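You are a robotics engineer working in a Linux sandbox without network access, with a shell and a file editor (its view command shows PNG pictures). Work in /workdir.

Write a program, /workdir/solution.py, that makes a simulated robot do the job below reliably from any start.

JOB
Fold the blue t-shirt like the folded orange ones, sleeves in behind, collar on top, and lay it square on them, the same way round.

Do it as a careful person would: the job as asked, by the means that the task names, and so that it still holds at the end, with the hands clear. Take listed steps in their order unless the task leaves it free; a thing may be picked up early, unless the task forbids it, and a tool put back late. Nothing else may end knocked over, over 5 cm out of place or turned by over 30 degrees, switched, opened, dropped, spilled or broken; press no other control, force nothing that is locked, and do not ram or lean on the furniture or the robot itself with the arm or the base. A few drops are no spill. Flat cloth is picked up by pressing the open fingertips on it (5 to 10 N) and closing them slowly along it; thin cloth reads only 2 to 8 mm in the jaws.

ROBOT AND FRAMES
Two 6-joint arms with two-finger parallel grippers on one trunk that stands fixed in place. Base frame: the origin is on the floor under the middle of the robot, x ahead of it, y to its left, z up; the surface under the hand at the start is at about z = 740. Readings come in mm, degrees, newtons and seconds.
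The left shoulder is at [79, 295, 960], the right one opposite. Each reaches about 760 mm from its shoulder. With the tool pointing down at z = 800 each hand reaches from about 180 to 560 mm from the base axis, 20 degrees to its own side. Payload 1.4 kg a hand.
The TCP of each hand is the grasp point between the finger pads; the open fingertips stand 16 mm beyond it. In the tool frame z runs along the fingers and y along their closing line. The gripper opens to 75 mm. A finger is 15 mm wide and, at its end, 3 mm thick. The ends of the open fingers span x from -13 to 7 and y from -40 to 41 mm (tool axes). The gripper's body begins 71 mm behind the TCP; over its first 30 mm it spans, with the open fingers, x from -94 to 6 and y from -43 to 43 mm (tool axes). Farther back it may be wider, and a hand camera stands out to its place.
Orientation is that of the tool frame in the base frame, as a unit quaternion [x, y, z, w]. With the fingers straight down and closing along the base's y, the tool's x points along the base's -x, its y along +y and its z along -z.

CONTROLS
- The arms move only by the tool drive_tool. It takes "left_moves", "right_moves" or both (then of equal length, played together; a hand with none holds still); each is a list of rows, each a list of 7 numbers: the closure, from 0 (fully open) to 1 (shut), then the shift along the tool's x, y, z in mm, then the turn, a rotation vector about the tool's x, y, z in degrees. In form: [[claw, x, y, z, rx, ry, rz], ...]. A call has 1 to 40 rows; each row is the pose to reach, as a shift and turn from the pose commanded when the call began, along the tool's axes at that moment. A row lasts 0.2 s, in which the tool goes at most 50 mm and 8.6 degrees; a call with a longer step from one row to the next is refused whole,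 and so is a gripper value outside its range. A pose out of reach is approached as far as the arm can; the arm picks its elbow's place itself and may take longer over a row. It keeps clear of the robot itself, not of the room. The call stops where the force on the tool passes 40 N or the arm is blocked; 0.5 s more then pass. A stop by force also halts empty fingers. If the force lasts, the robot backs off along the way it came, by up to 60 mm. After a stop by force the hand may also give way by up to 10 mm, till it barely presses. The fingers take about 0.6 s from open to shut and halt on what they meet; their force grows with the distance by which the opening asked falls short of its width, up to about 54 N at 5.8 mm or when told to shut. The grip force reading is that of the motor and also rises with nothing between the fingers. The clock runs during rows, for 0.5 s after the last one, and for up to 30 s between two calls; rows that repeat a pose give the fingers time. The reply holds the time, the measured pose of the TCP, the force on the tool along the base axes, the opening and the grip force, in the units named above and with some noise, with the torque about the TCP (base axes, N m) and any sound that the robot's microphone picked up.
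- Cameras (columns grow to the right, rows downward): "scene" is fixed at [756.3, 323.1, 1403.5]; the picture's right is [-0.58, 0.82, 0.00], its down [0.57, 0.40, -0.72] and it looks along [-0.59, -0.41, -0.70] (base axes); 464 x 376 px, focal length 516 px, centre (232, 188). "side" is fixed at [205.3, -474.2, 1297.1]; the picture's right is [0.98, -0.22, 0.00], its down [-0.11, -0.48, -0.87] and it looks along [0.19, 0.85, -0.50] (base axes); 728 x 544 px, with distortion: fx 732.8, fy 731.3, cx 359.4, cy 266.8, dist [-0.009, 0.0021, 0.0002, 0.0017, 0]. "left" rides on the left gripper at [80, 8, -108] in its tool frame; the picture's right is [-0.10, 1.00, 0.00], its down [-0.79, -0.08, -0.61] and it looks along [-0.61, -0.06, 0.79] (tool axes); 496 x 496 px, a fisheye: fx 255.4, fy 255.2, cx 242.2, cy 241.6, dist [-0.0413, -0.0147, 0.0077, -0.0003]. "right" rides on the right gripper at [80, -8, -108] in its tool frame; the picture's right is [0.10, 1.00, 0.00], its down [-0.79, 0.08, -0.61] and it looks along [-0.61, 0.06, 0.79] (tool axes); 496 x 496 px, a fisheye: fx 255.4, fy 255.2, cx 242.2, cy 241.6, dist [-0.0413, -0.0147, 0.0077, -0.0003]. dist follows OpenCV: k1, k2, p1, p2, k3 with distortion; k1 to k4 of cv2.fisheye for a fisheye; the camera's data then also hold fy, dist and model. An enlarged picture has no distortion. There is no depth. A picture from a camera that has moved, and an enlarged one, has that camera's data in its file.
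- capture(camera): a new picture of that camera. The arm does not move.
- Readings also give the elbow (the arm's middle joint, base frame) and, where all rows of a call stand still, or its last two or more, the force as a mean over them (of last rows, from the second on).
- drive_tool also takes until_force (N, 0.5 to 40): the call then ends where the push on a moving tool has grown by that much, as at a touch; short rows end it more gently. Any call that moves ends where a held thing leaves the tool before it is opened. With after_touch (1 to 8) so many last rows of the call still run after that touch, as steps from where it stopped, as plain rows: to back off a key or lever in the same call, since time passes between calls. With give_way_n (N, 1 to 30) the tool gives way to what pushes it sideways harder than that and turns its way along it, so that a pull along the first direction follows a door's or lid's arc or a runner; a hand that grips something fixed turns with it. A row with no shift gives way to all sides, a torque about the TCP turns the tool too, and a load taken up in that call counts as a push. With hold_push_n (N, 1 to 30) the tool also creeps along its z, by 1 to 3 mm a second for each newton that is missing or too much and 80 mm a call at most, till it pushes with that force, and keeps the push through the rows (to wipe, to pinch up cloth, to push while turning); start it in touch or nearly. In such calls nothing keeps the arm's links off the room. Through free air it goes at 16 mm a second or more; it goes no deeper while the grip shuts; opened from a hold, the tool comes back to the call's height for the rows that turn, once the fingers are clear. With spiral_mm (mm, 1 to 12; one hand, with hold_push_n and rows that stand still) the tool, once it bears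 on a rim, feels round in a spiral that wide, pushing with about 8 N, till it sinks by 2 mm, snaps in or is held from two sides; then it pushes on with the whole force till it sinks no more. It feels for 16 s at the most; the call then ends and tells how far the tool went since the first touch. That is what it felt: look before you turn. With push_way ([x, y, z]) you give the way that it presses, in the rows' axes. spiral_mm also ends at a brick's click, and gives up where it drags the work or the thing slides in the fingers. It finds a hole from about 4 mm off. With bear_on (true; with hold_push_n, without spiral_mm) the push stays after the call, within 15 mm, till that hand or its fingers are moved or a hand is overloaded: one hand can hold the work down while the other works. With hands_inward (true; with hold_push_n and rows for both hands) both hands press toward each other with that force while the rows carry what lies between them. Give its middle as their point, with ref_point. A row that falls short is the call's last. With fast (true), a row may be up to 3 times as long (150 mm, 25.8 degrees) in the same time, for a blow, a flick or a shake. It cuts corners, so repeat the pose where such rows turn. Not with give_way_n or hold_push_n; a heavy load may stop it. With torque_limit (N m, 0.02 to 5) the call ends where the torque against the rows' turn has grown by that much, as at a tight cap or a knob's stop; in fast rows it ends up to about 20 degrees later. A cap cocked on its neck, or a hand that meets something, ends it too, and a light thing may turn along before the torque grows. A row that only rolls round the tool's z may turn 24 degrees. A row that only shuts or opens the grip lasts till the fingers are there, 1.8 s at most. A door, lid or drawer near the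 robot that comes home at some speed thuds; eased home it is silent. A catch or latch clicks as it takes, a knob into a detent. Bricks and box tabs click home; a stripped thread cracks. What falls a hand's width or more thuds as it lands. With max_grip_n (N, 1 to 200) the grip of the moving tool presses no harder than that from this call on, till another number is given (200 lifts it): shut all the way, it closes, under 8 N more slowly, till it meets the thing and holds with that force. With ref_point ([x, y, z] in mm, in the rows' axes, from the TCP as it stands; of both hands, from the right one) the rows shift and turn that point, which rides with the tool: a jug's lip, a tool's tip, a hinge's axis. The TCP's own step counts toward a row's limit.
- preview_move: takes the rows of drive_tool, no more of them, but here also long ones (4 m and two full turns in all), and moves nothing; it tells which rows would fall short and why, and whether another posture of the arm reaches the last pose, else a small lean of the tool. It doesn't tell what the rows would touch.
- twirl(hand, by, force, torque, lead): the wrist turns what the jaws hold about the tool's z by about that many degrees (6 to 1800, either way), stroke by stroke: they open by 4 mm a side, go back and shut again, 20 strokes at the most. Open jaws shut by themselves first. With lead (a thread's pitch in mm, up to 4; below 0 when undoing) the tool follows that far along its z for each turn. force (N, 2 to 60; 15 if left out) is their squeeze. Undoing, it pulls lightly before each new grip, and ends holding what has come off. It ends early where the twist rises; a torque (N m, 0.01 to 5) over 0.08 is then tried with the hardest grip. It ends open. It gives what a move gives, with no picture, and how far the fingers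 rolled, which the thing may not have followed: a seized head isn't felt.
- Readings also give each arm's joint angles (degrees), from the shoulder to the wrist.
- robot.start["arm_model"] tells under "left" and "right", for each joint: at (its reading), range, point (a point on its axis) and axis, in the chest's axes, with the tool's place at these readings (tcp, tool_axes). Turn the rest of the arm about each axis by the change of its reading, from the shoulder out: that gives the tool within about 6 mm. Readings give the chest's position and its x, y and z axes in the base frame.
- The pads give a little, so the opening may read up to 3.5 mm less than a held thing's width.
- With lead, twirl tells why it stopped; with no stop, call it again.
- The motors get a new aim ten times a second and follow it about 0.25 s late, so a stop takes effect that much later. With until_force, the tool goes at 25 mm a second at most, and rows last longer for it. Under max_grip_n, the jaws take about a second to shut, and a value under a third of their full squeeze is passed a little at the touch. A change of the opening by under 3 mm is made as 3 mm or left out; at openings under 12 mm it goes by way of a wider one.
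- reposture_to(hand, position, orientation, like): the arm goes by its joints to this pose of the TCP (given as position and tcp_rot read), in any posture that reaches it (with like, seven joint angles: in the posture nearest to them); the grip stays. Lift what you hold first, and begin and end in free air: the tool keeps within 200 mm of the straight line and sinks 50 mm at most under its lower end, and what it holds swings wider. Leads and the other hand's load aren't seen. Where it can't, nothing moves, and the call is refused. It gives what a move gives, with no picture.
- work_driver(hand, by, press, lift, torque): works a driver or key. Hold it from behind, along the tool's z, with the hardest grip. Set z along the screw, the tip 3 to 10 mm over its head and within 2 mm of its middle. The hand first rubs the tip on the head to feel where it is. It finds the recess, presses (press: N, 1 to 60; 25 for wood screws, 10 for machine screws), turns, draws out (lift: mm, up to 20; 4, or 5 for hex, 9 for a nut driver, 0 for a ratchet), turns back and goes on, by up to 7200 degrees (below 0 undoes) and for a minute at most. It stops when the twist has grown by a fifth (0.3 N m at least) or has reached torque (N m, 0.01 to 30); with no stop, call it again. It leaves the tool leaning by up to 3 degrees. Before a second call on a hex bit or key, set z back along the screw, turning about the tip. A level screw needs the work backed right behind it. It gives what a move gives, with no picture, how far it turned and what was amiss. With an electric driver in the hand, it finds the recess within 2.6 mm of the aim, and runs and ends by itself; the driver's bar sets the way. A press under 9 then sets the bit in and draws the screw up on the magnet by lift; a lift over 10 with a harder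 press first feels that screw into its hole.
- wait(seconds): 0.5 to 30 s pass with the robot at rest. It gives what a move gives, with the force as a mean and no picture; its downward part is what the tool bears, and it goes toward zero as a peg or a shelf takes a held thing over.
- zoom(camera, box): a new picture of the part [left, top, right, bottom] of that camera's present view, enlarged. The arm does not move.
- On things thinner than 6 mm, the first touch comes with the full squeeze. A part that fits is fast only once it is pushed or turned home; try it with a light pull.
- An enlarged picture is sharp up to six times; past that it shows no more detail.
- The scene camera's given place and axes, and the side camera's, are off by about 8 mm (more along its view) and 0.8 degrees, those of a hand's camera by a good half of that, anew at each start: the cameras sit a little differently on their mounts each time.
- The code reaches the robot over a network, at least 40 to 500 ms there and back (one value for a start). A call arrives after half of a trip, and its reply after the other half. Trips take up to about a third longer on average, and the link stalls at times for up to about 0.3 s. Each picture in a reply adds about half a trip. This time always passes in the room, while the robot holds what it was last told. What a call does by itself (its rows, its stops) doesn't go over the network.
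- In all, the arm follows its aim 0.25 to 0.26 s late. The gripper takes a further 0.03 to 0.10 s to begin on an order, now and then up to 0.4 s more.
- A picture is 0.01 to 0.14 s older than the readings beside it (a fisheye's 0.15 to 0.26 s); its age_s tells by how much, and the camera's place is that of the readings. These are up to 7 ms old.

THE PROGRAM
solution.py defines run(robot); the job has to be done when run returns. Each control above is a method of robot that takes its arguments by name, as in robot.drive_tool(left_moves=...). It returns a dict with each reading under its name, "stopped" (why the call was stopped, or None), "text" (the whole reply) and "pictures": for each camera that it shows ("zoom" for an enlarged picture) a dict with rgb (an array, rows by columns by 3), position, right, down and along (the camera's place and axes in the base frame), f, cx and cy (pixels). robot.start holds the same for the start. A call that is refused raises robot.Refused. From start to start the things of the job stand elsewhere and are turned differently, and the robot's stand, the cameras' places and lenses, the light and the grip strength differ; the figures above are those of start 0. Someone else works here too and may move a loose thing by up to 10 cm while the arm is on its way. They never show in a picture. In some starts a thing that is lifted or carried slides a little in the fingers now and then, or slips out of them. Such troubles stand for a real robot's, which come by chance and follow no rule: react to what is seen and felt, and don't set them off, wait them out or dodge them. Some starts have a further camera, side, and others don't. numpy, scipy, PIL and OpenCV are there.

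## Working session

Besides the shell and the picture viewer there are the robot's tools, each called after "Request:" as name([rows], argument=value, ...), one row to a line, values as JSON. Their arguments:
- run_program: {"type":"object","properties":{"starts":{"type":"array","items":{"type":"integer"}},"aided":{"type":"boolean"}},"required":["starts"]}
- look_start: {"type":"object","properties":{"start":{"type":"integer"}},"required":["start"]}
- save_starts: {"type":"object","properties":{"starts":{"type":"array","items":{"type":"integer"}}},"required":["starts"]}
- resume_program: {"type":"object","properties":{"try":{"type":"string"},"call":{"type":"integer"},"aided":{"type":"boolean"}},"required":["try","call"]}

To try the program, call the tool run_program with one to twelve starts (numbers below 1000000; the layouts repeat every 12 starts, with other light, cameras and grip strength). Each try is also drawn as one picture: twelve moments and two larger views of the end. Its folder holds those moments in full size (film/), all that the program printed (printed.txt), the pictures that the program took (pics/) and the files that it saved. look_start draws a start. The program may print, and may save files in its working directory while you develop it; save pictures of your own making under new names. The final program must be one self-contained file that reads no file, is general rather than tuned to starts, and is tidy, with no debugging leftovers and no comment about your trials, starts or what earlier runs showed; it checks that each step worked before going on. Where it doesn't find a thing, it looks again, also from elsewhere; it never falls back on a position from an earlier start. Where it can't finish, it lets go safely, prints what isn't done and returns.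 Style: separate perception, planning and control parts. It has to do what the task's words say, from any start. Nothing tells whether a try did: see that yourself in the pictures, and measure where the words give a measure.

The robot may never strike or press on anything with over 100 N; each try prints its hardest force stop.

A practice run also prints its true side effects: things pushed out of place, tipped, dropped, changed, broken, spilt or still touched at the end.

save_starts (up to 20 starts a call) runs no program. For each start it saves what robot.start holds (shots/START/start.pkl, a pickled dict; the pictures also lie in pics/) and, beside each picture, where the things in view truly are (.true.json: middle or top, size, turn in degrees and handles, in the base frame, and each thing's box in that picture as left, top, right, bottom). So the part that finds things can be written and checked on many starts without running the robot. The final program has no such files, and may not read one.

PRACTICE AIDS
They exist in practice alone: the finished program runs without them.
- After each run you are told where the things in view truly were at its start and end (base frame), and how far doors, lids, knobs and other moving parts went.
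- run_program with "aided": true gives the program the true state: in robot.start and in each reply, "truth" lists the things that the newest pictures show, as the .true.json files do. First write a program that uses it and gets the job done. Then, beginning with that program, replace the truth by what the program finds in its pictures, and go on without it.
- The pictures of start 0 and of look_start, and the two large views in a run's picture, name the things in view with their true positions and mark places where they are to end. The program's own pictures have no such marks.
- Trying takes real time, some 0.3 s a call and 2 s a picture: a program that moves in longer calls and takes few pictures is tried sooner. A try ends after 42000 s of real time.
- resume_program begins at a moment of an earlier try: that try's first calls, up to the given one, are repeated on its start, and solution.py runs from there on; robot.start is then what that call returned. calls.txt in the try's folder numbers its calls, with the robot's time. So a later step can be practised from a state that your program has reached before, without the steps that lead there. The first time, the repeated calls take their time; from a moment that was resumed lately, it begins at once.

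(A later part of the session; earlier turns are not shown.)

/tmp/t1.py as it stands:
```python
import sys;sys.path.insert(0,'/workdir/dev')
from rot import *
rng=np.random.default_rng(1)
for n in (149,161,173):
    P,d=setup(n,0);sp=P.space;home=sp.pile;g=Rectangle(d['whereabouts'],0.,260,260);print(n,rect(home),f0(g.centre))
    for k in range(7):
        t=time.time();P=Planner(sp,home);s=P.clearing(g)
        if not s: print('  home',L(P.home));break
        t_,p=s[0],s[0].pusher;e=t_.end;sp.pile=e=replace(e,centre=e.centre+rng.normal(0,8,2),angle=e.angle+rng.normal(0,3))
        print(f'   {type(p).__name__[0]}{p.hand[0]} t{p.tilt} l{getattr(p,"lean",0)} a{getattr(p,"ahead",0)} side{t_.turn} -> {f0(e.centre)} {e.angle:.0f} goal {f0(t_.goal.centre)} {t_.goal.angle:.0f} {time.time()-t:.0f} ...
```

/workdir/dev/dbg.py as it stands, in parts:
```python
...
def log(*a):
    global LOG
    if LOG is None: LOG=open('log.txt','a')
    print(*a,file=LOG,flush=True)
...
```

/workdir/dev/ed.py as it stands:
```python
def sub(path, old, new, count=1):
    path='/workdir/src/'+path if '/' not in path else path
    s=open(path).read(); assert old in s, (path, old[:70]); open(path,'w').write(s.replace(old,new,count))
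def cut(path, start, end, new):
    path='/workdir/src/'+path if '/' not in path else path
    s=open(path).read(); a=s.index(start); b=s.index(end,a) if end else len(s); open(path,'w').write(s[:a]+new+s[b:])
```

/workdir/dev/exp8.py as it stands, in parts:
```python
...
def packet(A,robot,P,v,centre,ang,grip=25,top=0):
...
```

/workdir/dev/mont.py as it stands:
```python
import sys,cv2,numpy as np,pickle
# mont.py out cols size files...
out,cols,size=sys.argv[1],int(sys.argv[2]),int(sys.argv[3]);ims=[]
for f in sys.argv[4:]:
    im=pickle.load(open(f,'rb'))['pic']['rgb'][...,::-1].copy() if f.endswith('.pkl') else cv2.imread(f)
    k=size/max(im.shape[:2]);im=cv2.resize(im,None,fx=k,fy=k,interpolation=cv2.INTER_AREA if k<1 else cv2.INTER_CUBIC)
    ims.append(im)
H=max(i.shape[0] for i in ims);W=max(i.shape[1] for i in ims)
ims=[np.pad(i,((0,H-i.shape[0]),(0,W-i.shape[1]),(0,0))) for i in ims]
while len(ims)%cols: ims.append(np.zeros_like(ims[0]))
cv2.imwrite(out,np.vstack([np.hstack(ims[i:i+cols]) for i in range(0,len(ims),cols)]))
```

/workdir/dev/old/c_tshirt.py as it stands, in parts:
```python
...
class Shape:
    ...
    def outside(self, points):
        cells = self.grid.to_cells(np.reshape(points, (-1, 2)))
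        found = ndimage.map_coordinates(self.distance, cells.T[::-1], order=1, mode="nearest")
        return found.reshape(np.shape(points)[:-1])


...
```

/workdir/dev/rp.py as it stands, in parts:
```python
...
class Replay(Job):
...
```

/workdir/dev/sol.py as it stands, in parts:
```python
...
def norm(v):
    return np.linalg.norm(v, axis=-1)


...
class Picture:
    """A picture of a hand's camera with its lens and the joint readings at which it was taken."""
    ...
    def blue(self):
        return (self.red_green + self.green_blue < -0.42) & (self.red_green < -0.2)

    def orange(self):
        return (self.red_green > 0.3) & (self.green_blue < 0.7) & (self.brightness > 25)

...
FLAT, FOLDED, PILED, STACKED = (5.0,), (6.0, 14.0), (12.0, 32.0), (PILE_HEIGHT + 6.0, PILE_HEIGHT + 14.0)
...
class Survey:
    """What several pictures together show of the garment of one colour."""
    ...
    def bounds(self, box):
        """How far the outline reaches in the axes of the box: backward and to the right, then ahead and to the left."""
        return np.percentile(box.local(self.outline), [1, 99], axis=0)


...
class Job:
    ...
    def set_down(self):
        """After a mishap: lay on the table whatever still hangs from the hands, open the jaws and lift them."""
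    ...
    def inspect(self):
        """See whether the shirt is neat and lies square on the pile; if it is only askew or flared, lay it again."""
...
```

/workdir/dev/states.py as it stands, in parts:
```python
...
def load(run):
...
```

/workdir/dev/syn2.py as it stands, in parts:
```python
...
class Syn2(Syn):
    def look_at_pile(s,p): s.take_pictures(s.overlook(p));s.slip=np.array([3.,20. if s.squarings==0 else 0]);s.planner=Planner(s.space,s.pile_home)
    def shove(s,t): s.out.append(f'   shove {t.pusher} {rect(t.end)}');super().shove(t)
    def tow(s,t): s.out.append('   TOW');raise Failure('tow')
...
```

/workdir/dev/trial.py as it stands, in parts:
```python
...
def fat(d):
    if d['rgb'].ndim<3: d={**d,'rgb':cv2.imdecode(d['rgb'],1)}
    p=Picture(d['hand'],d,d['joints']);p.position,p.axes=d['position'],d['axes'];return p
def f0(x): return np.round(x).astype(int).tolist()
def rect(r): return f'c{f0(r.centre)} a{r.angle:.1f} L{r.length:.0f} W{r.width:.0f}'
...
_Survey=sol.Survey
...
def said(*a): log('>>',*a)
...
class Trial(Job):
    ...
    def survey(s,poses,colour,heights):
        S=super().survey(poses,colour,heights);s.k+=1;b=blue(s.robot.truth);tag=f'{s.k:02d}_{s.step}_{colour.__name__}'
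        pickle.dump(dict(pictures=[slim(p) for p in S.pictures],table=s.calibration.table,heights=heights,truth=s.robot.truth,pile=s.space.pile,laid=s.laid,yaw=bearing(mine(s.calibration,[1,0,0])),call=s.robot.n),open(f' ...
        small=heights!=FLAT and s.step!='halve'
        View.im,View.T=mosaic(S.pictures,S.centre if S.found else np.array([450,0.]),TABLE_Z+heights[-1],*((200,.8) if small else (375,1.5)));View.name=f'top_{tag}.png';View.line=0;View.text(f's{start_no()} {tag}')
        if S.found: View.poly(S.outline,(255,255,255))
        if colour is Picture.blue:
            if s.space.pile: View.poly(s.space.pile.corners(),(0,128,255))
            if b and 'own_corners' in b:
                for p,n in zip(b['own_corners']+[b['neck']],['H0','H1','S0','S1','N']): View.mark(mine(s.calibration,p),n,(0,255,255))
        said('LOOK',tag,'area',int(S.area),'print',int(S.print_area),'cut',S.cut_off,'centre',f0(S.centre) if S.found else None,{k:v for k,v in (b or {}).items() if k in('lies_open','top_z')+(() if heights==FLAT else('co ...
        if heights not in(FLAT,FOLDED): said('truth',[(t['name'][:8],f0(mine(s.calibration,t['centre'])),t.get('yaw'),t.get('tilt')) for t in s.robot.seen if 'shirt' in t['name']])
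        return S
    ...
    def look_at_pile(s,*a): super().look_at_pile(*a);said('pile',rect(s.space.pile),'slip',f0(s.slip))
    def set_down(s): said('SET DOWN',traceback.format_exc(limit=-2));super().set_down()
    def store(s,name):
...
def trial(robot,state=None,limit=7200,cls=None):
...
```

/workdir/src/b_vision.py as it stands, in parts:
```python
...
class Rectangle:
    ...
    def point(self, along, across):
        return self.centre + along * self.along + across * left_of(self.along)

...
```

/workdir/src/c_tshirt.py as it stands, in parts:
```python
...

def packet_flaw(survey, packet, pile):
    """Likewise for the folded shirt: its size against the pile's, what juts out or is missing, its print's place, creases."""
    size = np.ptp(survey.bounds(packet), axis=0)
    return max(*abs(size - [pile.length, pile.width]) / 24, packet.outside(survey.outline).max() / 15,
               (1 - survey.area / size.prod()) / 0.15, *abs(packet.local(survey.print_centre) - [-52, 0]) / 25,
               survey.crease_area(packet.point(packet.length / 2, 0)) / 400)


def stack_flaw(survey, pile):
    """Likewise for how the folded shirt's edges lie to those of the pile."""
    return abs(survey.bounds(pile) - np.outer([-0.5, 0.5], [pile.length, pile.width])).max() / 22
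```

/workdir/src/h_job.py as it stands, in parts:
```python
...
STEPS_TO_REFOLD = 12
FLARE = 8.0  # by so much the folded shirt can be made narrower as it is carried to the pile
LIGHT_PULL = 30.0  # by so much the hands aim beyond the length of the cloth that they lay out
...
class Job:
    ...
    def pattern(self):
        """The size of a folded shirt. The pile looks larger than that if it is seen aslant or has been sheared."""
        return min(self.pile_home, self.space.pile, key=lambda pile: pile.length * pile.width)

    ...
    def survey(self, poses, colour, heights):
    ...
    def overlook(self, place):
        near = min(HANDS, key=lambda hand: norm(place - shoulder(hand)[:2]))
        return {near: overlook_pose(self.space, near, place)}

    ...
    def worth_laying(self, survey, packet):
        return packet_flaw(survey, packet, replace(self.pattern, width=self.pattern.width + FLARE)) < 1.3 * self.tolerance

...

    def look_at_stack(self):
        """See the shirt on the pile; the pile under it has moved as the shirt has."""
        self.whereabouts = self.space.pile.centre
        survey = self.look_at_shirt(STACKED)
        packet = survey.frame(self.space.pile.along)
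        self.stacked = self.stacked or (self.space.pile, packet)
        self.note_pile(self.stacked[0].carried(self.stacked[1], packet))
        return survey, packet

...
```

```bash
cd /workdir/dev; R=../runs/043_start; python3 mont.py /tmp/m.png 4 400 ${R}173/top_2[456]* ${R}149/top_17* ${R}173/top_3[678]* $(ls ${R}149/top_*stack_blue* | head -1) $(ls ${R}161/top_1[12]?_*{halve,stack}_blue* 2>/dev/null| head -2) $(ls ${R}152/top_*stack_blue* | head -1) $(ls ${R}176/top_*stack_blue* | head -1);  grep -h -A12 "strip_flaw" ${R}{173,149,161,152,164,176}/log.txt | grep "^>> \(pinch\|lay start\|packet lay\)" | sed 's/, /,/g' | cut -c1-230; grep -h "packet_flaw" ${R}161/log.txt | tail -1
```

```text
>> packet lay [320,280] -5.0 234 1.7 [95,90]
>> lay start [[558,322,948,90,-35,-21],[547,197,948,85,65,-21]] held [-10,35] toes [22,24] skews [5,0] end [[325,343,755,90,-15,0],[315,217,755,85,35,0]]
>> pinch ('l',[466,206,13,-10],'err',[2,-1,0],6.0) ('r',[351,189,8,35],'err',[2,7,12],6.8)
>> lay start [[558,322,948,90,-35,-21],[547,197,948,85,65,-21]] held [-10,35] toes [22,24] skews [5,0] end [[325,343,755,90,-15,0],[315,217,755,85,35,0]]
>> packet lay [320,280] -5.0 234 1.7 [90,95]
>> lay start [[558,321,948,85,-30,-21],[547,198,948,90,70,-21]] held [-10,35] toes [24,28] skews [0,-5] end [[325,341,755,85,-15,0],[315,219,755,90,35,0]]
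>> pinch ('l',[459,201,6,-10],'err',[3,-1,-2],4.7) ('r',[346,190,11,35],'err',[3,2,11],5.9)
>> lay start [[558,321,948,85,-30,-21],[547,198,948,90,70,-21]] held [-10,35] toes [24,28] skews [0,-5] end [[325,341,755,85,-15,0],[315,219,755,90,35,0]]
>> packet lay [320,260] 0.0 234 1.5 [85,100]
>> lay start [[554,320,948,85,-40,-28],[554,200,948,100,65,-35]] held [-10,35] toes [28,32] skews [-5,-10] end [[320,320,755,85,-15,-2],[320,200,755,100,35,2]]
>> pinch ('l',[459,225,1,-10],'err',[2,-3,2],9.6) ('r',[351,213,16,35],'err',[2,-1,9],8.6)
>> lay start [[554,320,948,85,-40,-28],[554,200,948,100,65,-35]] held [-10,35] toes [28,32] skews [-5,-10] end [[320,320,755,85,-15,-2],[320,200,755,100,35,2]]
>> pinch ('l',[405,11,1,0],'err',[0,-4,0],2.2)
>> packet lay [320,300] -10.0 234 1.9 [105,85]
>> lay start [[561,322,948,95,-30,-14],[539,196,948,75,65,-7]] held [-10,40] toes [20,22] skews [15,5] end [[331,363,755,95,-10,2],[309,237,755,75,40,4]]
>> pinch ('l',[483,218,31,-10],'err',[2,0,1],5.8) ('r',[370,185,11,40],'err',[2,7,10],8.3)
>> lay start [[561,322,948,95,-30,-14],[539,196,948,75,65,-7]] held [-10,40] toes [20,22] skews [15,5] end [[331,363,755,95,-10,2],[309,237,755,75,40,4]]
>> packet lay [320,260] 0.0 234 1.6 [90,100]
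>> lay start [[554,321,948,90,-30,-21],[554,199,948,100,75,-35]] held [-5,45] toes [24,32] skews [0,-10] end [[320,321,755,90,-10,0],[320,199,755,100,45,2]]
>> pinch ('l',[470,185,-6,-5],'err',[5,-4,3],8.6) ('r',[359,197,4,45],'err',[4,3,10],6.1)
>> lay start [[554,321,948,90,-30,-21],[554,199,948,100,75,-35]] held [-5,45] toes [24,32] skews [0,-10] end [[320,321,755,90,-10,0],[320,199,755,100,45,2]]
>> packet lay [420,-80] 25.0 234 1.0 [265,270]
>> lay start [[606,74,948,-70,75,0],[658,-37,948,-65,-30,56]] held [45,-5] toes [28,24] skews [-5,0] end [[394,-24,755,-70,45,0],[446,-136,755,-65,-10,0]]
>> pinch ('l',[369,-192,-4,45],'err',[4,-5,13],6.0) ('r',[482,-190,1,-5],'err',[1,1,1],8.1)
>> lay start [[606,74,948,-70,75,0],[658,-37,948,-65,-30,56]] held [45,-5] toes [28,24] skews [-5,0] end [[394,-24,755,-70,45,0],[446,-136,755,-65,-10,0]]
>> packet lay [440,-60] 20.0 234 1.1 [-95,-85]
>> lay start [[638,80,948,-75,65,7],[681,-40,948,-65,-30,63]] held [35,-5] toes [28,28] skews [-5,-5] end [[418,0,755,-75,40,8],[462,-120,755,-65,-10,6]]
>> pinch ('l',[349,-209,-12,35],'err',[2,-6,12],6.3) ('r',[465,-223,-2,-5],'err',[3,2,4],6.3)
>> lay start [[638,80,948,-75,65,7],[681,-40,948,-65,-30,63]] held [35,-5] toes [28,28] skews [-5,-5] end [[418,0,755,-75,40,8],[462,-120,755,-65,-10,6]]
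>> packet lay [420,-80] 30.0 234 1.1 [-100,-85]
>> lay start [[591,91,948,-70,70,0],[654,-18,948,-55,-30,70]] held [40,-5] toes [32,28] skews [-10,-5] end [[388,-25,755,-70,40,2],[452,-135,755,-55,-10,2]]
>> pinch ('l',[355,-204,-15,40],'err',[4,-5,11],5.9) ('r',[470,-215,0,-5],'err',[3,2,-1],6.3)
>> lay start [[591,91,948,-70,70,0],[654,-18,948,-55,-30,70]] held [40,-5] toes [32,28] skews [-10,-5] end [[388,-25,755,-70,40,2],[452,-135,755,-55,-10,2]]
>> packet_flaw 2.14 w [165, 151, 146, 136, 134] bounds [[-128, -92], [123, 83]] out 21 fill 0.81 print [-32, 1] crease 450
```

View /tmp/m.png

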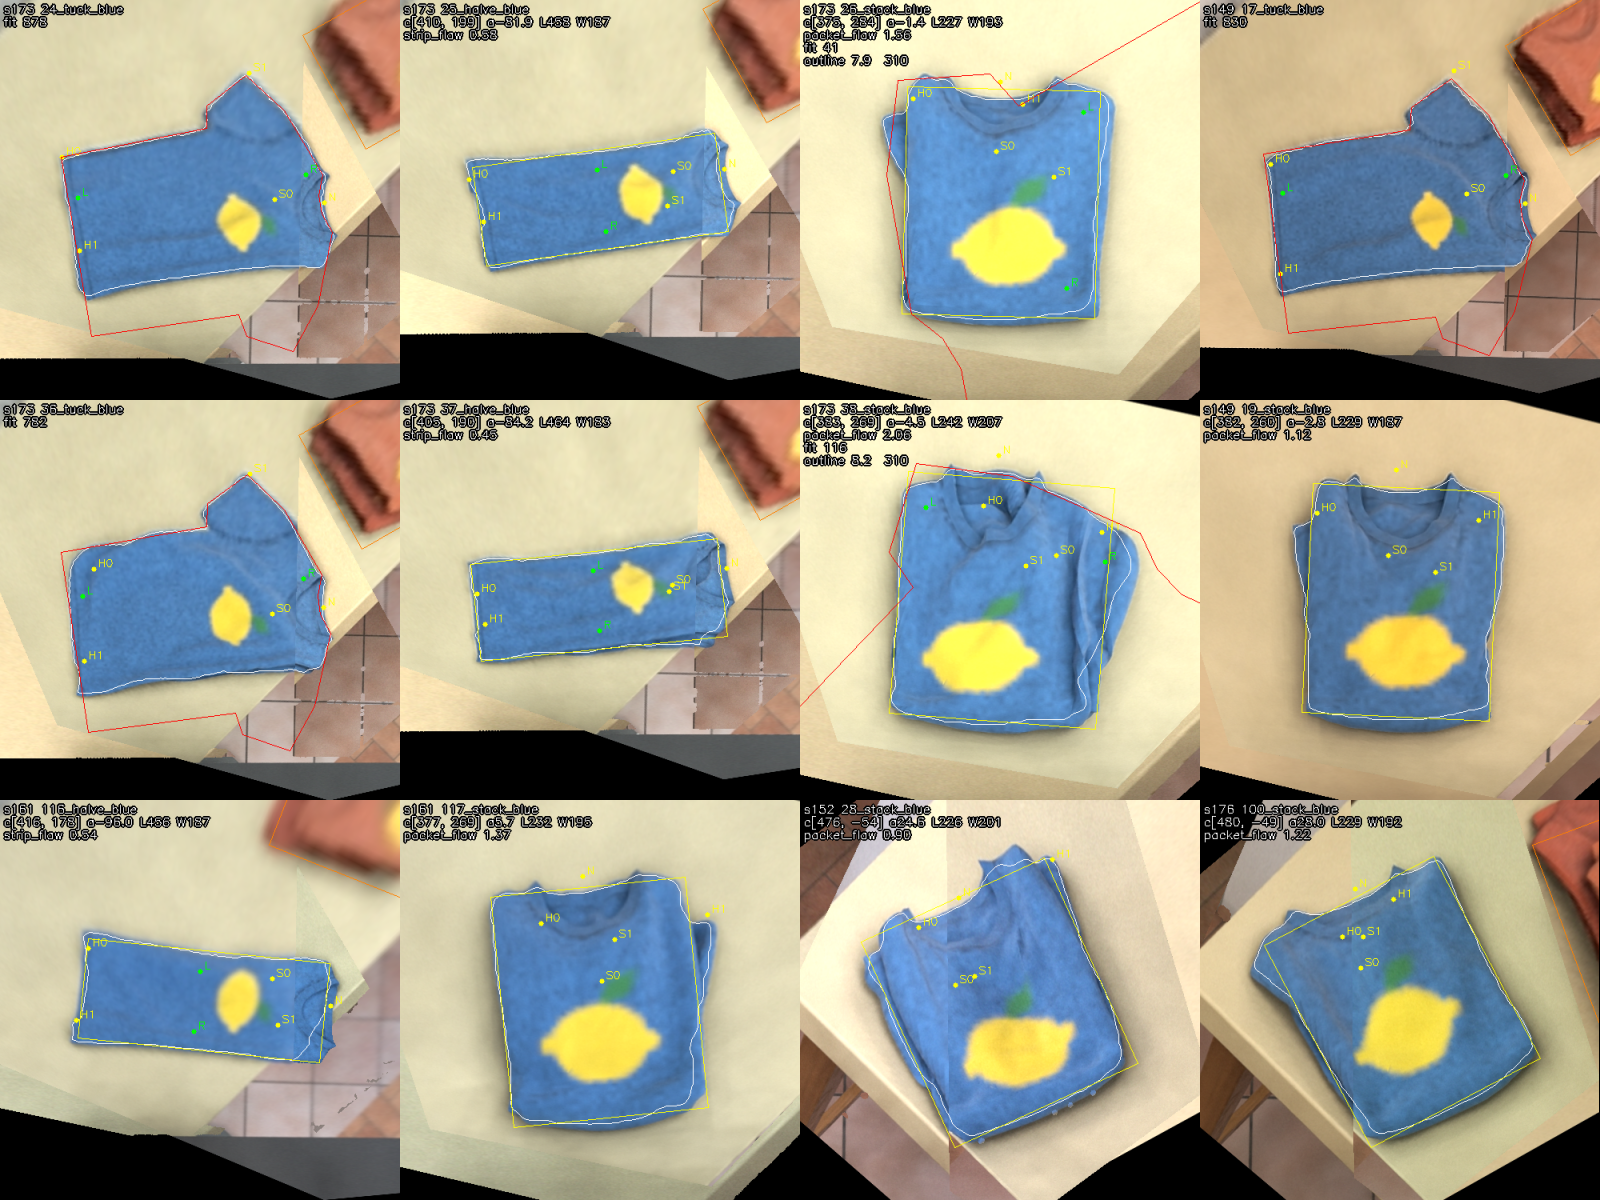

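```bash
cd /workdir/runs; for d in 04[023]_start*; do if grep -q "STEP inspect" $d/log.txt; then echo "== $d"; awk '/packet_flaw/{l=$0; if(ins){print "   after", l; ins=0}} /^>> pile lay/{if(!n++)print "   befor", l} /STEP inspect/{ins=1} /stack_flaw/{print "      stack",$3} /STEP fetch/{n=0}' $d/log.txt | sed 's/>> packet_flaw//; s/, /,/g' | cut -c1-150; fi; done; cat /tmp/s1.txt /tmp/s2.txt | cut -c1-150
```

```text
== 040_start84
   befor  0.74 w [216,222,228,218,181] bounds [[-127,-113],[121,116]] out 7 fill 0.89 print [-57,-19] crease 144
   after  1.35 w [207,215,237,242,221] bounds [[-126,-117],[121,125]] out 14 fill 0.88 print [-71,-19] crease 481
== 040_start85
   befor  1.08 w [188,184,189,197,209] bounds [[-126,-108],[122,99]] out 14 fill 0.89 print [-34,-6] crease 0
   after  0.68 w [190,195,208,218,218] bounds [[-121,-109],[114,109]] out 6 fill 0.9 print [-45,0] crease 0
      stack 0.39
== 040_start87
   befor  1.18 w [200,205,214,227,202] bounds [[-123,-120],[118,110]] out 18 fill 0.85 print [-36,14] crease 0
   after  0.85 w [201,215,224,235,208] bounds [[-121,-117],[112,118]] out 9 fill 0.87 print [-47,10] crease 0
      stack 0.5
== 040_start90
   befor  0.57 w [207,220,223,223,219] bounds [[-119,-116],[114,113]] out 7 fill 0.92 print [-45,2] crease 81
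   after  1.41 w [205,212,224,244,232] bounds [[-123,-120],[116,125]] out 15 fill 0.87 print [-59,13] crease 225
== 040_start93
   befor  1.22 w [187,181,189,198,185] bounds [[-120,-100],[116,101]] out 7 fill 0.9 print [-38,-17] crease 0
   after  0.9 w [190,199,212,225,208] bounds [[-119,-112],[116,112]] out 8 fill 0.86 print [-52,-19] crease 0
      stack 0.98
== 040_start94
   befor  0.91 w [192,197,201,210,215] bounds [[-120,-106],[115,105]] out 7 fill 0.91 print [-38,-9] crease 0
   after  0.73 w [188,200,213,220,222] bounds [[-120,-111],[114,111]] out 7 fill 0.89 print [-45,-2] crease 0
      stack 0.96
== 040_start95
   befor  0.6 w [184,200,212,215,217] bounds [[-119,-109],[113,108]] out 5 fill 0.91 print [-42,-12] crease 0
   after  1.29 w [192,204,227,244,225] bounds [[-118,-120],[114,122]] out 10 fill 0.84 print [-53,-5] crease 62
== 042_start120
   befor  1.25 w [181,206,222,232,191] bounds [[-127,-108],[120,123]] out 19 fill 0.85 print [-39,-21] crease 138
   after  0.63 w [190,200,211,219,214] bounds [[-122,-109],[119,109]] out 6 fill 0.91 print [-40,-7] crease 0
      stack 0.3
== 042_start121
   befor  0.64 w [195,205,210,205,205] bounds [[-127,-106],[122,106]] out 5 fill 0.93 print [-36,-6] crease 88
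   after  0.54 w [194,207,212,222,221] bounds [[-122,-112],[120,110]] out 7 fill 0.92 print [-42,-3] crease 12
      stack 0.49
== 042_start122
   befor  1.07 w [180,185,182,193,194] bounds [[-125,-98],[119,98]] out 7 fill 0.91 print [-43,-14] crease 25
   after  0.93 w [179,196,203,224,226] bounds [[-122,-112],[118,115]] out 13 fill 0.86 print [-59,-22] crease 138
      stack 0.73
== 042_start126
   befor  1.02 w [189,194,199,194,182] bounds [[-128,-98],[124,100]] out 4 fill 0.92 print [-42,-19] crease 94
   after  0.63 w [196,201,209,220,220] bounds [[-123,-110],[119,111]] out 8 fill 0.91 print [-59,-14] crease 12
      stack 0.19
== 042_start127
   befor  0.72 w [188,192,197,200,206] bounds [[-127,-105],[123,101]] out 9 fill 0.92 print [-34,2] crease 119
   after  1.05 w [185,190,203,211,217] bounds [[-122,-116],[120,105]] out 16 fill 0.88 print [-41,4] crease 12
   after  1.03 w [188,195,208,218,220] bounds [[-123,-118],[118,106]] out 15 fill 0.86 print [-59,6] crease 100
   after  0.96 w [187,198,216,220,201] bounds [[-125,-117],[120,106]] out 14 fill 0.87 print [-76,5] crease 200
      stack 0.43
== 042_start131
   befor  1.1 w [182,184,185,184,181] bounds [[-125,-96],[119,94]] out 4 fill 0.93 print [-40,6] crease 0
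   after  0.69 w [193,209,212,217,212] bounds [[-123,-113],[120,109]] out 10 fill 0.9 print [-56,4] crease 25
      stack 0.66
== 042_start140
   befor  0.75 w [200,200,214,220,206] bounds [[-122,-107],[116,114]] out 9 fill 0.89 print [-53,-16] crease 44
   after  1.16 w [193,213,233,243,206] bounds [[-125,-116],[116,126]] out 15 fill 0.85 print [-65,-16] crease 144
   after  1.15 w [194,214,236,243,202] bounds [[-125,-116],[116,126]] out 15 fill 0.85 print [-65,-16] crease 131
   after  1.16 w [193,212,234,243,201] bounds [[-126,-115],[117,127]] out 16 fill 0.84 print [-65,-16] crease 112
== 043_start147
   befor  0.74 w [182,184,199,212,204] bounds [[-128,-108],[120,102]] out 11 fill 0.89 print [-47,5] crease 12
   after  0.7 w [188,204,221,225,222] bounds [[-125,-115],[120,111]] out 8 fill 0.9 print [-58,7] crease 94
      stack 0.59
== 043_start149
   befor  1.11 w [182,177,193,209,189] bounds [[-125,-99],[120,109]] out 17 fill 0.88 print [-45,-1] crease 0
   after  0.78 w [177,190,200,211,192] bounds [[-121,-104],[117,107]] out 9 fill 0.88 print [-47,-6] crease 0
      stack 0.66
== 043_start152
   befor  0.77 w [181,198,203,205,206] bounds [[-121,-108],[117,104]] out 8 fill 0.9 print [-60,-1] crease 0
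   after  1.0 w [187,206,221,231,213] bounds [[-125,-117],[119,113]] out 10 fill 0.88 print [-77,-3] crease 269
      stack 0.64
== 043_start153
   befor  1.01 w [188,218,231,218,190] bounds [[-132,-115],[126,114]] out 7 fill 0.85 print [-48,-25] crease 88
   after  0.92 w [191,207,219,222,206] bounds [[-125,-110],[120,111]] out 5 fill 0.9 print [-55,-23] crease 81
      stack 0.35
== 043_start154
   befor  0.93 w [185,189,204,219,203] bounds [[-118,-103],[115,112]] out 14 fill 0.9 print [-30,-7] crease 0
   after  0.69 w [178,191,200,212,212] bounds [[-119,-109],[112,104]] out 9 fill 0.9 print [-46,3] crease 0
      stack 0.49
== 043_start164
   befor  1.13 w [185,196,199,206,187] bounds [[-124,-102],[121,114]] out 17 fill 0.85 print [-57,5] crease 12
   after  0.85 w [196,203,214,218,202] bounds [[-126,-110],[121,110]] out 6 fill 0.89 print [-73,4] crease 112
      stack 0.39
```

```bash
cd /workdir/dev; cat > /tmp/e.py <<'EOF'
from ed import *
cut('c_tshirt.py','def packet_flaw','               (1 - survey.area','''def packet_flaw(survey, packet, pile, mended=0.0):
    """Likewise for the folded shirt: its size against the pile's, what juts out or is missing, its print's place, creases."""
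    size = np.ptp(survey.bounds(packet), axis=0)
    return max(*(abs(size - [pile.length, pile.width]) - [0, mended]) / 24, (packet.outside(survey.outline).max() - mended) / 15,
''')
sub('h_job.py','FLARE = 8.0  # by so much the folded shirt can be made narrower as it is carried to the pile','MENDED = 8.0  # by so much the sides of the folded shirt come right as it is carried to the pile')
sub('h_job.py','packet_flaw(survey, packet, replace(self.pattern, width=self.pattern.width + FLARE))','packet_flaw(survey, packet, self.pattern, MENDED)')
EOF
PYTHONPATH=. python3 /tmp/e.py; python3 build.py; ps aux | grep "python3" | grep -v grep | cut -c1-150; sleep 200; cut -c1-150 /tmp/s1.txt /tmp/s2.txt
```

```text
agent    11672  0.0  0.0   7696  3248 ?        S    08:36   0:00 timeout 1200 python3 syn3.py 176
agent    11674  0.0  0.0   7696  3204 ?        S    08:36   0:00 timeout 900 python3 /tmp/t1.py
149 c[592, 70] a30.6 L244 W220 [397, 284]
   Dr t41 l0 a-10 side-90 -> [626, 8] 32 goal [686, -135] 31 29s
   Pl t-12 l33 a0 side-90 -> [639, -56] 30 goal [668, -136] 25 13s
   Pl t-12 l33 a0 side-90 -> [679, -130] 31 goal [684, -134] 30 14s
  home [340, 300] -10 T310 c13.4
161 c[597, 76] a32.0 L244 W220 [396, 297]
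   Dr t41 l0 a20 side-90 -> [620, 20] 34 goal [679, -149] 32 29s
   Pl t-12 l22 a0 side-90 -> [641, -98] 27 goal [647, -97] 28 17s
   Pr t-12 l22 a0 side-90 -> [698, -152] 36 goal [693, -152] 37 23s
  home [320, 320] -10 T310 c9.8
173 c[599, 75] a32.6 L244 W220 [376, 317]
   Pl t-12 l22 a0 side-90 -> [621, -28] 23 goal [627, -26] 23 24s
   Dr t37 l0 a-50 side-90 -> [660, -98] 34 goal [714, -182] 39 18s
   Pr t-12 l22 a0 side-90 -> [713, -187] 43 goal [734, -172] 44 25s
  home [340, 300] -10 T310 c8.5
88 == 176 home c[103, -690] a-30.7 L246 W226 berth c[475, -334] a28.0 L246 W226
111   fold [340, -200] -5 T360 c2.5
111    pinch [[498, -6, -86, 25], [463, -430, 84, 0]] skews [9, 1]
119   packet [440, -60] 30 T234 c1.3
120    pinch [[368, -212, -7, 40], [485, -236, -17, -5]] skews [5, 5]
198    Pr t-12 l22 side0 -> [205, -686] 3 goal [340, -531] 74 stackcost 10.3
```

```bash
cd /workdir; pkill -f syn3.py; pkill -f t1.py; sleep 1; pkill -f syn3.py; cat src/c_survey.py; grep -n "def blue" -B2 -A32 src/b_vision.py; cat src/g_control.py
```

```text
# ======================================================================================
# Perception: garments seen from above
# ======================================================================================

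CELL, OUTLINE_STEP = 2.5, 4.0
PILE_HEIGHT = 41.0
# Heights above the table between which a garment's edge is widest.
FLAT, FOLDED, PILED, STACKED = (5.0,), (6.0, 14.0), (12.0, 32.0), (PILE_HEIGHT + 6.0, PILE_HEIGHT + 14.0)
CROWN = 8.0  # by so much its top is higher than that


def resample(loop, step):
    """Points at even steps along a closed outline."""
    loop = np.vstack([loop, loop[:1]])
    length = np.r_[0.0, np.cumsum(norm(np.diff(loop, axis=0)))]
    places = np.linspace(0, length[-1], max(int(length[-1] / step), 8), endpoint=False)
    return np.stack([np.interp(places, length, loop[:, k]) for k in range(2)], 1)


def polygon_area(loop):
    return 0.5 * (left_of(loop) * np.roll(loop, -1, 0)).sum()


def shadow_lines(brightness, cloth):
    """Where the cloth on a map is clearly darker than the cloth around it."""
    def mean(radius):
        return (ndimage.gaussian_filter(np.log1p(brightness) * cloth, radius / CELL)
                / np.maximum(ndimage.gaussian_filter(1.0 * cloth, radius / CELL), 1e-3))

    return cloth & (mean(1.6) < mean(12.0) - 0.1)


class Shape:
    """A patch on a grid that tells how far any point lies outside it; negative inside."""

    def __init__(self, grid, mask):
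        self.grid = grid
        self.distance = grid.cell * np.where(mask, 0.5 - ndimage.distance_transform_edt(mask),
                                             ndimage.distance_transform_edt(~mask) - 0.5)

    def outside(self, points):
        cells = self.grid.to_cells(np.reshape(points, (-1, 2)))
        found = ndimage.map_coordinates(self.distance, cells.T[::-1], order=1, mode="nearest")
        return found.reshape(np.shape(points)[:-1])

    def stretch(self, point, way):
        """From where to where the line through `point` runs over the patch; nothing if it misses."""
        steps = np.arange(-650.0, 650.0)
        inside = steps[self.outside(point + steps[:, None] * way) < 0]
        return inside[[0, -1]] if len(inside) else np.zeros(2)


@dataclass
class Corner:
    """A place where the cloth's outline juts out."""
    index: int
    tip: np.ndarray
    inward: np.ndarray
    sharpness: float


class Survey:
    """What several pictures together show of the garment of one colour."""

    def __init__(self, pictures, table, colour, heights):
        self.table, corners = table, table.corners()
        self.grid = grid = Grid(np.maximum(corners.min(0) - 60, [-250, -1100]),
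                                np.minimum(corners.max(0) + 60, [1100, 1100]), CELL)
        covered, bare, yellow = np.zeros((3, *grid.shape))
        self.shadows, margin = [], 0 if heights == PILED else 50
        for picture in pictures:
            cloth = colour(picture) & picture.over(table, margin, heights[-1])
            printed = picture.print_on(cloth)
            cloth = ndimage.binary_fill_holes(shrink(grow(picture.to_blurred_edge(cloth) | printed, 3), 3))
            hidden = from_border(grow(shrink(picture.robot() & ~cloth, 2) | shrink(picture.white() & ~grow(cloth, 3), 4), 5))
            for height in heights:
                pixels = grid.pixels(picture, TABLE_Z + height)
                covered += sample(cloth, pixels) > 0.5
                bare += sample(~cloth & ~hidden, pixels) > 0.5
            pixels = grid.pixels(picture, TABLE_Z + heights[-1] + CROWN)
            yellow += sample(printed, pixels) > 0.5
            plain = sample(shrink(cloth, 2) & ~grow(printed, 3), pixels) > 0.9
            self.shadows.append(grid.points[shadow_lines(sample(picture.brightness, pixels), plain)])
        mask = (covered > 0) & (bare == 0) & (table.outside(grid.points) < margin)
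        self._describe(ndimage.binary_fill_holes(largest_patch(grow(shrink(mask, 1), 1))), yellow > 0)
        self.cut_off = (grow(self.mask, 2) & (covered + bare == 0)).sum() > 20

    def _describe(self, mask, yellow):
        self.mask, printed = mask, mask & yellow
        self.area, self.print_area = mask.sum() * CELL ** 2, printed.sum() * CELL ** 2
        self.print_centre = self.grid.points[printed].mean(0) if printed.any() else None
        self.found = self.area > 8000
        if self.found:
            outline = self.grid.to_world(outer_contour(mask))
            outline = resample(ndimage.gaussian_filter1d(outline, 1.0, axis=0, mode="wrap"), OUTLINE_STEP)
            self.outline = outline if polygon_area(outline) > 0 else outline[::-1]
            self.centre = self.grid.points[mask].mean(0)
            self.shape = Shape(self.grid, mask)

    @property
    def face_up(self):
        return self.print_area > 500

    @property
    def plumpness(self):
        """One for a large round patch; little for a sliver of the floor beside the table, or a garment seen aslant."""
        return np.pi * self.shape.distance.min() ** 2 / max(self.area, 35e3)

    def borne(self, points):
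        """Whether these points are over the table; beyond its edge cloth droops, and its outline tells nothing."""
        return self.table.outside(points) < -3

    def corners(self, span=10):
        ahead = unit(np.roll(self.outline, -span, 0) - self.outline)
        behind = unit(self.outline - np.roll(self.outline, span, 0))
        turn = np.degrees(np.arctan2((left_of(behind) * ahead).sum(1), (behind * ahead).sum(1)))
        peaks = (turn > 30) & (turn == ndimage.maximum_filter1d(turn, 2 * span - 3, mode="wrap"))
        return [Corner(i, self.outline[i], unit(ahead[i] - behind[i]), turn[i]) for i in np.nonzero(peaks)[0]]

    def crease_area(self, seam):
        """The area of the dark lines well inside the outline and away from this seam, in the view that has least."""
        return CELL ** 2 * min(np.sum((self.shape.outside(dark) < -14) & (norm(dark - seam) > 75)) for dark in self.shadows)

    def box(self, up):
        """The rectangle that follows the outline most closely, its length running toward `up`."""
        rough, borne = Rectangle.around(self.outline).facing(up), self.borne(self.outline)
        x = least_squares(lambda x: Rectangle(x[:2], *x[2:]).outside(self.outline) * np.where(borne, 1.0, 0.05),
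                          np.r_[rough.centre, rough.angle, rough.length - 5, rough.width - 5],
                          loss="soft_l1", f_scale=3.0).x
        return Rectangle(x[:2], *x[2:])

    def frame(self, up):
        """That rectangle, drawn out to the tips of the collar."""
        box = self.box(up)
        low, high = -box.length / 2, box.local(self.outline)[:, 0].max()
        return Rectangle(box.point((low + high) / 2, 0), box.angle, high - low, box.width)

    def bounds(self, box):
        """How far the outline reaches in the axes of the box: backward and to the right, then ahead and to the left."""
        return np.percentile(box.local(self.outline), [1, 99], axis=0)
61-        return [int(v) for v in (*(middle - half), *(middle + half))]
62-
63:    def blue(self):
64-        return (self.red_green + self.green_blue < -0.42) & (self.red_green < -0.2)
65-
66-    def orange(self):
67-        return (self.red_green > 0.3) & (self.green_blue < 0.7) & (self.brightness > 25)
68-
69-    def yellow(self):
70-        return (self.green_blue > 0.75) & (self.red_green > -0.05) & (self.red_green < 0.45)
71-
72-    def to_blurred_edge(self, mask):
73-        """The mask, widened to where its colour has half faded into that around it."""
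74-        inside, around = shrink(mask, 3), grow(mask, 9) & ~grow(mask, 5)
75-        if not inside.any() or not around.any():
76-            return mask
77-        tint = self.colour[..., 2] - self.colour[..., 0]
78-        own, other = np.median(tint[inside]), np.median(tint[around])
79-        return mask | (grow(hulls(mask), 4) & (abs(tint - own) < abs(tint - other)))
80-
81-    def print_on(self, cloth):
82-        """The yellow and green print, where it borders on this cloth and lies within its bounds."""
83-        green = (self.red_green < -0.2) & (self.green_blue > 0.05) & (self.brightness > 35)
84-        labels, _ = ndimage.label(grow(shrink(self.yellow() | green, 1), 3))
85-        return np.isin(labels, labels[(labels > 0) & grow(shrink(cloth, 2), 9)]) & hulls(grow(shrink(cloth, 1), 3))
86-
87-    def robot(self):
88-        grey = (abs(self.red_green) < 0.16) & (abs(self.green_blue) < 0.14)
89-        return (grey & (self.brightness < 105)) | (self.brightness < 16)
90-
91-    def white(self):
92-        return (abs(self.red_green) < 0.1) & (abs(self.green_blue) < 0.09)
93-
94-    def table(self):
95-        """The largest smooth patch of the table's colour."""


# ======================================================================================
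# Control: the arms and their cameras
# ======================================================================================

MAX_ROWS, MAX_CALL_TURN, PLAIN_SHIFT, PLAIN_TURN = 40, 160.0, 49.5, 8.5
THICKEST = 30.0  # jaws that stand wider than this hold no cloth


class Stopped(Failure):
    """A move did not run to its end."""


class Arms:
    """Plays rows of true poses on the robot, and takes pictures with the hands' cameras."""

    def __init__(self, robot, calibration):
        self.robot, self.calibration = robot, calibration
        self.space = Space(calibration)
        self.reply = robot.start
        self.aims = [self._read_frame(hand) for hand in HANDS]
        self.take_bearings()

    def _read_frame(self, hand):
        return (np.array(self.reply[hand + "_position"], float),
                Rotation.from_quat(self.reply[hand + "_tcp_rot"]).as_matrix())

    def _read_joints(self, hand):
        return np.delete(np.array(self.reply[hand + "_joint angles"], float), 2)

    def pose(self, hand):
        return self.calibration.true_pose(hand, self._read_joints(hand))

    def opening(self, hand):
        return self.reply[hand + "_grip_width"]

    def holds_cloth(self, hand):
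        return 1.2 < self.opening(hand) < THICKEST

    def take_bearings(self):
        """Go on from where the hands truly are."""
        widths = np.array([min(self.opening(hand), OPENING) for hand in HANDS])
        self.row = Row(np.array([self.pose(hand) for hand in HANDS]), widths * (widths > THICKEST), np.zeros((2, 3)))

    def picture(self, hand, box=None):
        if box is None:
            data = self.robot.capture(camera=hand)["pictures"][hand]
        else:
            data = self.robot.zoom(camera=hand, box=box)["pictures"]["zoom"]
        return self.calibration.locate(Picture(hand, data, self._read_joints(hand)))

    @contextlib.contextmanager
    def route(self, rise=0.0):
        """A route from where the hands are, to be filled with legs; it is played, higher by `rise`, as the block ends."""
        route = Route(self.space, self.row)
        yield route
        self.play([replace(row, poses=lifted(row.poses, rise)) for row in route.rows()])

    def open_jaws(self):
        self.reply = self.robot.drive_tool(left_moves=[[0.0] * 7] * 3, right_moves=[[0.0] * 7] * 3)
        self.take_bearings()

    def _aims(self, row):
        """The TCP frames to command so that the soft arms truly stand and push as the row says."""
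        aims = []
        for hand, pose, push in zip(HANDS, row.poses, row.pushes):
            joints = joints_for(hand, pose)
            tip, axes = tool_frame(hand, self.calibration.readings_for(hand, joints) + yielding(hand, joints, push))
            aims.append((tip - FINGERTIP * axes[:, 2], axes))
        return aims

    def play(self, rows):
        while rows:
            moves, aims, fast = ([], []), self.aims, False
            for row in rows[:MAX_ROWS]:
                ahead = self._aims(row)
                turns = [turn_between(old[1], new[1]) for old, new in zip(self.aims, ahead)]
                if norm(np.array(turns)).max() > MAX_CALL_TURN:
                    break
                for i, (place, axes) in enumerate(ahead):
                    origin, frame = self.aims[i]
                    fast |= norm(place - aims[i][0]) > PLAIN_SHIFT or norm(turn_between(aims[i][1], axes)) > PLAIN_TURN
                    moves[i].append(np.r_[1 - row.widths[i] / OPENING, frame.T @ (place - origin), turns[i]].tolist())
                aims = ahead
            self._drive(moves, bool(fast), aims, rows[len(moves[0]) - 1])
            rows = rows[len(moves[0]):]

    def _drive(self, moves, fast, aims, last):
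        preview = self.robot.preview_move(left_moves=moves[0], right_moves=moves[1])["text"]
        if "fall short" in preview:
            raise Unreachable(preview)
        self.reply = self.robot.drive_tool(left_moves=moves[0], right_moves=moves[1], fast=fast)
        self.aims, self.row = aims, last
        if self.reply["stopped"] or "out of reach" in self.reply["text"]:
            self.aims = [self._read_frame(hand) for hand in HANDS]
            self.take_bearings()
            raise Stopped(self.reply["stopped"] or "a hand fell short")
```

```bash
cd /workdir/dev; cat > /tmp/t2.py <<'EOF'
import glob,re,ast,numpy as np
n=0;m=0
for f in sorted(glob.glob('/workdir/runs/0[34]*_start*/log.txt')):
    last=None;acted=False
    for l in open(f):
        if l.startswith('>> shove'): acted=True
        if l.startswith('>> truth'):
            try: T=[t for t in ast.literal_eval(l[9:]) if t[0].startswith('folded')]
            except Exception: continue
            if not T: continue
            c=np.array(max(T,key=lambda t:t[1][2])[1][:2])
            if last is not None and not acted:
                n+=1
                if np.linalg.norm(c-last)>9: print(f,last,c)
            last=c;acted=False
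print(n)
EOF
python3 /tmp/t2.py; cat > /tmp/t3.py <<'EOF'
import sys;sys.path.insert(0,'/workdir/dev')
import trial;from trial import *
trial.said=lambda *a:0
both=lambda p:p.blue()|p.orange()
for f in sorted(glob.glob('/workdir/runs/04[23]_start*/look_*inspect*')):
    L=pickle.load(open(f,'rb'));P=[fat(p) for p in L['pictures']];pile=L['pile']
    B=trial._Survey(P,L['table'],Picture.blue,STACKED);A=trial._Survey(P,L['table'],both,(12.,STACKED[-1]));O=trial._Survey(P,L['table'],Picture.orange,PILED)
    if B.found: print(f.split('runs/')[1][:22],'union-blue',f0((A.bounds(pile)-B.bounds(pile)).ravel()*[-1,-1,1,1]),'blue-pile',f0(((B.bounds(pile)-np.outer([-.5,.5],[pile.length,pile.width])).ravel()*[-1,-1,1,1])),'orange',int(O.area),round(-O.shape.distance.min()) if O.found else 0)
EOF
python3 /tmp/t3.py
```

```text
/workdir/runs/039_start29/log.txt [611  74] [617   1]
/workdir/runs/039_start29/log.txt [617   1] [568   3]
/workdir/runs/039_start5/log.txt [611  73] [563 -14]
/workdir/runs/039_start77/log.txt [611  75] [577 -10]
105Traceback (most recent call last):
  File "/tmp/t3.py", line 7, in <module>
    B=trial._Survey(P,L['table'],Picture.blue,STACKED);A=trial._Survey(P,L['table'],both,(12.,STACKED[-1]));O=trial._Survey(P,L['table'],Picture.orange,PILED)
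      ^^^^^^^^^^^^^
AttributeError: 'function' object has no attribute '_Survey'
```

```bash
cd /workdir/dev; sed -i 's/import trial;from trial import \*/from trial import *;import trial/' /tmp/t3.py; python3 /tmp/t3.py
```

```text
042_start120/look_13_i union-blue [-1, 0, 0, 0] blue-pile [-1, 7, 1, -2] orange 562 0
042_start121/look_14_i union-blue [-15, 0, 0, 0] blue-pile [11, 6, -6, 2] orange 0 0
042_start122/look_23_i union-blue [0, 0, 0, 0] blue-pile [-3, -3, -2, 16] orange 668 0
042_start126/look_20_i union-blue [2, -1, -1, 0] blue-pile [-4, 3, 4, 1] orange 1431 0
042_start127/look_26_i union-blue [-2, 0, 0, 0] blue-pile [-1, -3, 7, 5] orange 818 0
042_start127/look_27_i union-blue [2, 0, 0, 0] blue-pile [-5, 5, 6, 3] orange 1712 0
042_start127/look_28_i union-blue [-4, 0, 0, 0] blue-pile [1, 9, 4, 2] orange 625 0
042_start131/look_16_i union-blue [-4, -2, 0, -1] blue-pile [3, -4, 0, 14] orange 575 0
042_start140/look_47_i union-blue [-5, 0, 0, -7] blue-pile [1, 11, 13, 16] orange 1575 0
042_start140/look_48_i union-blue [-5, 0, -1, -7] blue-pile [3, 13, 12, 14] orange 1581 0
042_start140/look_49_i union-blue [-5, 0, 0, -7] blue-pile [1, 11, 11, 15] orange 1593 0
043_start147/look_23_i union-blue [6, 0, 0, 0] blue-pile [-9, 13, 7, -4] orange 1693 0
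043_start149/look_85_i union-blue [-9, 18, 0, 7] blue-pile [-2, -13, 4, -15] orange 3593 0
043_start152/look_44_i union-blue [-9, 0, 0, -1] blue-pile [6, 14, 3, -2] orange 1262 0
043_start153/look_17_i union-blue [-4, -1, 0, 0] blue-pile [0, -1, 3, 8] orange 0 0
043_start154/look_22_i union-blue [-4, 0, 0, 4] blue-pile [1, 6, -11, -8] orange 1081 0
043_start164/look_30_i union-blue [-10, 0, -1, 1] blue-pile [7, 9, 6, -4] orange 156 0
```

```bash
cd /workdir/dev; cat > /tmp/e.py <<'EOF'
from ed import *
sub('b_vision.py','''    def yellow(self):''','''    def blue_or_orange(self):
        return self.blue() | self.orange()

    def yellow(self):''')
sub('c_survey.py','0 if heights == PILED else 50','50 if colour is Picture.blue else 0')
sub('h_job.py','''    def look_at_stack(self):''','''    def pile_under(self, survey):
        """The pile where it was last seen, unless it shows elsewhere from under the shirt."""
        pile = self.space.pile
        whole = self.survey(self.overlook(pile.centre), Picture.blue_or_orange, (PILED[0], STACKED[-1]))
        bounds = (whole if whole.found else survey).bounds(pile)
        showing = (bounds - survey.bounds(pile)) * [[-1], [1]] > 20
        return replace(pile, centre=pile.point(*(showing * (bounds - pile.bounds)).sum(0)))

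    def look_at_stack(self):''')
sub('h_job.py','self.stacked or (self.space.pile, packet)','self.stacked or (self.pile_under(survey), packet)')
sub('c_tshirt.py','np.outer([-0.5, 0.5], [pile.length, pile.width])','pile.bounds')
EOF
PYTHONPATH=. python3 /tmp/e.py; grep -n "class Rectangle" -A48 ../src/a_base.py
```

```text
(no output)
```

```bash
cd /workdir/dev; grep -n "class Rectangle" -A48 ../src/b_vision.py
```

```text
176:class Rectangle:
177-    """A level rectangle, or many of one size: `length` runs along `angle`, `width` across it."""
178-    centre: np.ndarray
179-    angle: float
180-    length: float
181-    width: float
182-
183-    @property
184-    def along(self):
185-        return heading(self.angle)
186-
187-    def point(self, along, across):
188-        return self.centre + along * self.along + across * left_of(self.along)
189-
190-    def local(self, points):
191-        offsets = np.asarray(points)[..., :2] - self.centre
192-        return np.stack([(offsets * axis).sum(-1) for axis in (self.along, left_of(self.along))], -1)
193-
194-    def corners(self):
195-        return np.array([self.point(i * self.length / 2, j * self.width / 2)
196-                         for i, j in ((-1, -1), (1, -1), (1, 1), (-1, 1))])
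197-
198-    def outside(self, points):
199-        """How far points lie outside the rectangle; negative inside."""
200-        over = abs(self.local(points)) - [self.length / 2, self.width / 2]
201-        return norm(np.maximum(over, 0)) + np.minimum(over.max(-1), 0)
202-
203-    def pick(self, index):
204-        return replace(self, centre=self.centre[index], angle=self.angle[index])
205-
206-    def carried(self, old, new):
207-        """This rectangle after the move that took another from `old` to `new`."""
208-        return replace(self, centre=new.point(*old.local(self.centre)), angle=self.angle + wrap(new.angle - old.angle))
209-
210-    def facing(self, way):
211-        """The same rectangle, with its length along the side that points most nearly this way."""
212-        quarters = int(round(wrap(bearing(way) - self.angle) / 90))
213-        sides = (self.width, self.length) if quarters % 2 else (self.length, self.width)
214-        return Rectangle(self.centre, wrap(self.angle + 90 * quarters), *sides)
215-
216-    @classmethod
217-    def around(cls, points):
218-        centre, (length, width), angle = cv2.minAreaRect(np.asarray(points, np.float32))
219-        return cls(np.array(centre, float), angle, length, width)
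220-
221-
222-class Calibration:
223-    """Each arm's joint offsets and camera seat, fitted so that all pictures agree on the table."""
224-
```

```bash
cd /workdir/dev; cat > /tmp/e.py <<'EOF'
from ed import *
sub('b_vision.py','''    def point(self, along, across):''','''    @property
    def bounds(self):
        return np.outer([-0.5, 0.5], [self.length, self.width])

    def point(self, along, across):''')
sub('/workdir/dev/syn2.py','''    def shove(s,t)''','''    def pile_under(s,S): return s.space.pile
    def shove(s,t)''')
sub('/workdir/dev/trial.py',"{colour.__name__}'","{colour.__name__.replace(\"blue_or_orange\",\"both\")}'")
sub('/workdir/dev/trial.py',"    def set_down(s)","    def pile_under(s,S): r=super().pile_under(S);said('under',rect(s.space.pile),'->',rect(r));return r\n    def set_down(s)")
EOF
PYTHONPATH=. python3 /tmp/e.py; python3 build.py; cat > /tmp/t1.py <<'EOF'
import sys;sys.path.insert(0,'/workdir/dev')
from rp import *
for run,k in (('043_start147',23),('043_start149',85)):
    J=Replay(run,k);J.survey=lambda poses,c,h:sol.Survey([fat(p) for p in J.L['pictures']],J.L['table'],c,h)
    print(rect(J.space.pile));print(J.inspect().__name__,J.undone,rect(J.space.pile))
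EOF
python3 /tmp/t1.py 2>&1 | cut -c1-200;  python3 rp.py 043_start172 42 tuck | cut -c1-200
cat > /workdir/solution.py <<'EOF'
import sys; sys.path.insert(0,'/workdir/dev')
def run(robot):
    import trial; trial.trial(robot,limit=9000)
EOF
cp sol.py sol048.py
```

```text
c[416, -194] a6.7 L246 W217
   box c[422, -200] a6.8 L232 W214 ragged 11 -19
   frame c[427, -199] a6.8 L244 W214
   packet_flaw 0.69 w [188, 204, 219, 225, 222] bounds [[-125, -115], [120, 111]] out 8 fill 0.9 print [-58, 7] crease 94
   stack_flaw 0.59 w [190, 200, 215, 223, 225] bounds [[-114, -121], [130, 104]] out 13 fill 0.9 print [-48, 1] crease 6
restore None c[416, -194] a6.7 L246 W217
c[568, -2] a35.0 L237 W239
   box c[568, -4] a34.6 L225 W197 ragged 13 -15
   frame c[573, -1] a34.6 L238 W197
   packet_flaw 1.16 w [177, 190, 200, 211, 191] bounds [[-122, -104], [117, 107]] out 9 fill 0.88 print [-47, -6] crease 0
   packet_flaw 0.82 w [177, 190, 200, 211, 191] bounds [[-122, -104], [117, 107]] out 9 fill 0.88 print [-47, -6] crease 0
   pinch [472, -1, 781, -45, 45, 0] [540, -99, 781, 105, 30, 0]
   pile lay [491, -56] 35 171 218
   lay start [[625, 142, 999, -44, 55, 0], [723, 2, 999, 106, 40, -70]] held [35, 28] toes [22, 14] skews [11, 19] end [[442, 14, 796, -44, 35, 0], [540, -126, 796, 106, 30, 0]]
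inspect the blue shirt is not neatly folded c[568, -2] a35.0 L237 W239
   lie score 517 origin [384, -178] angle 87 wings 0.94 0.62 face True
flaws [0.5 0.7 0.8 0.2 0.1] -23.0 -2.0
   pinch [464, 28, 740, -93, 10, 0] [468, -385, 740, -93, 0, 0]
halve 1 s
```

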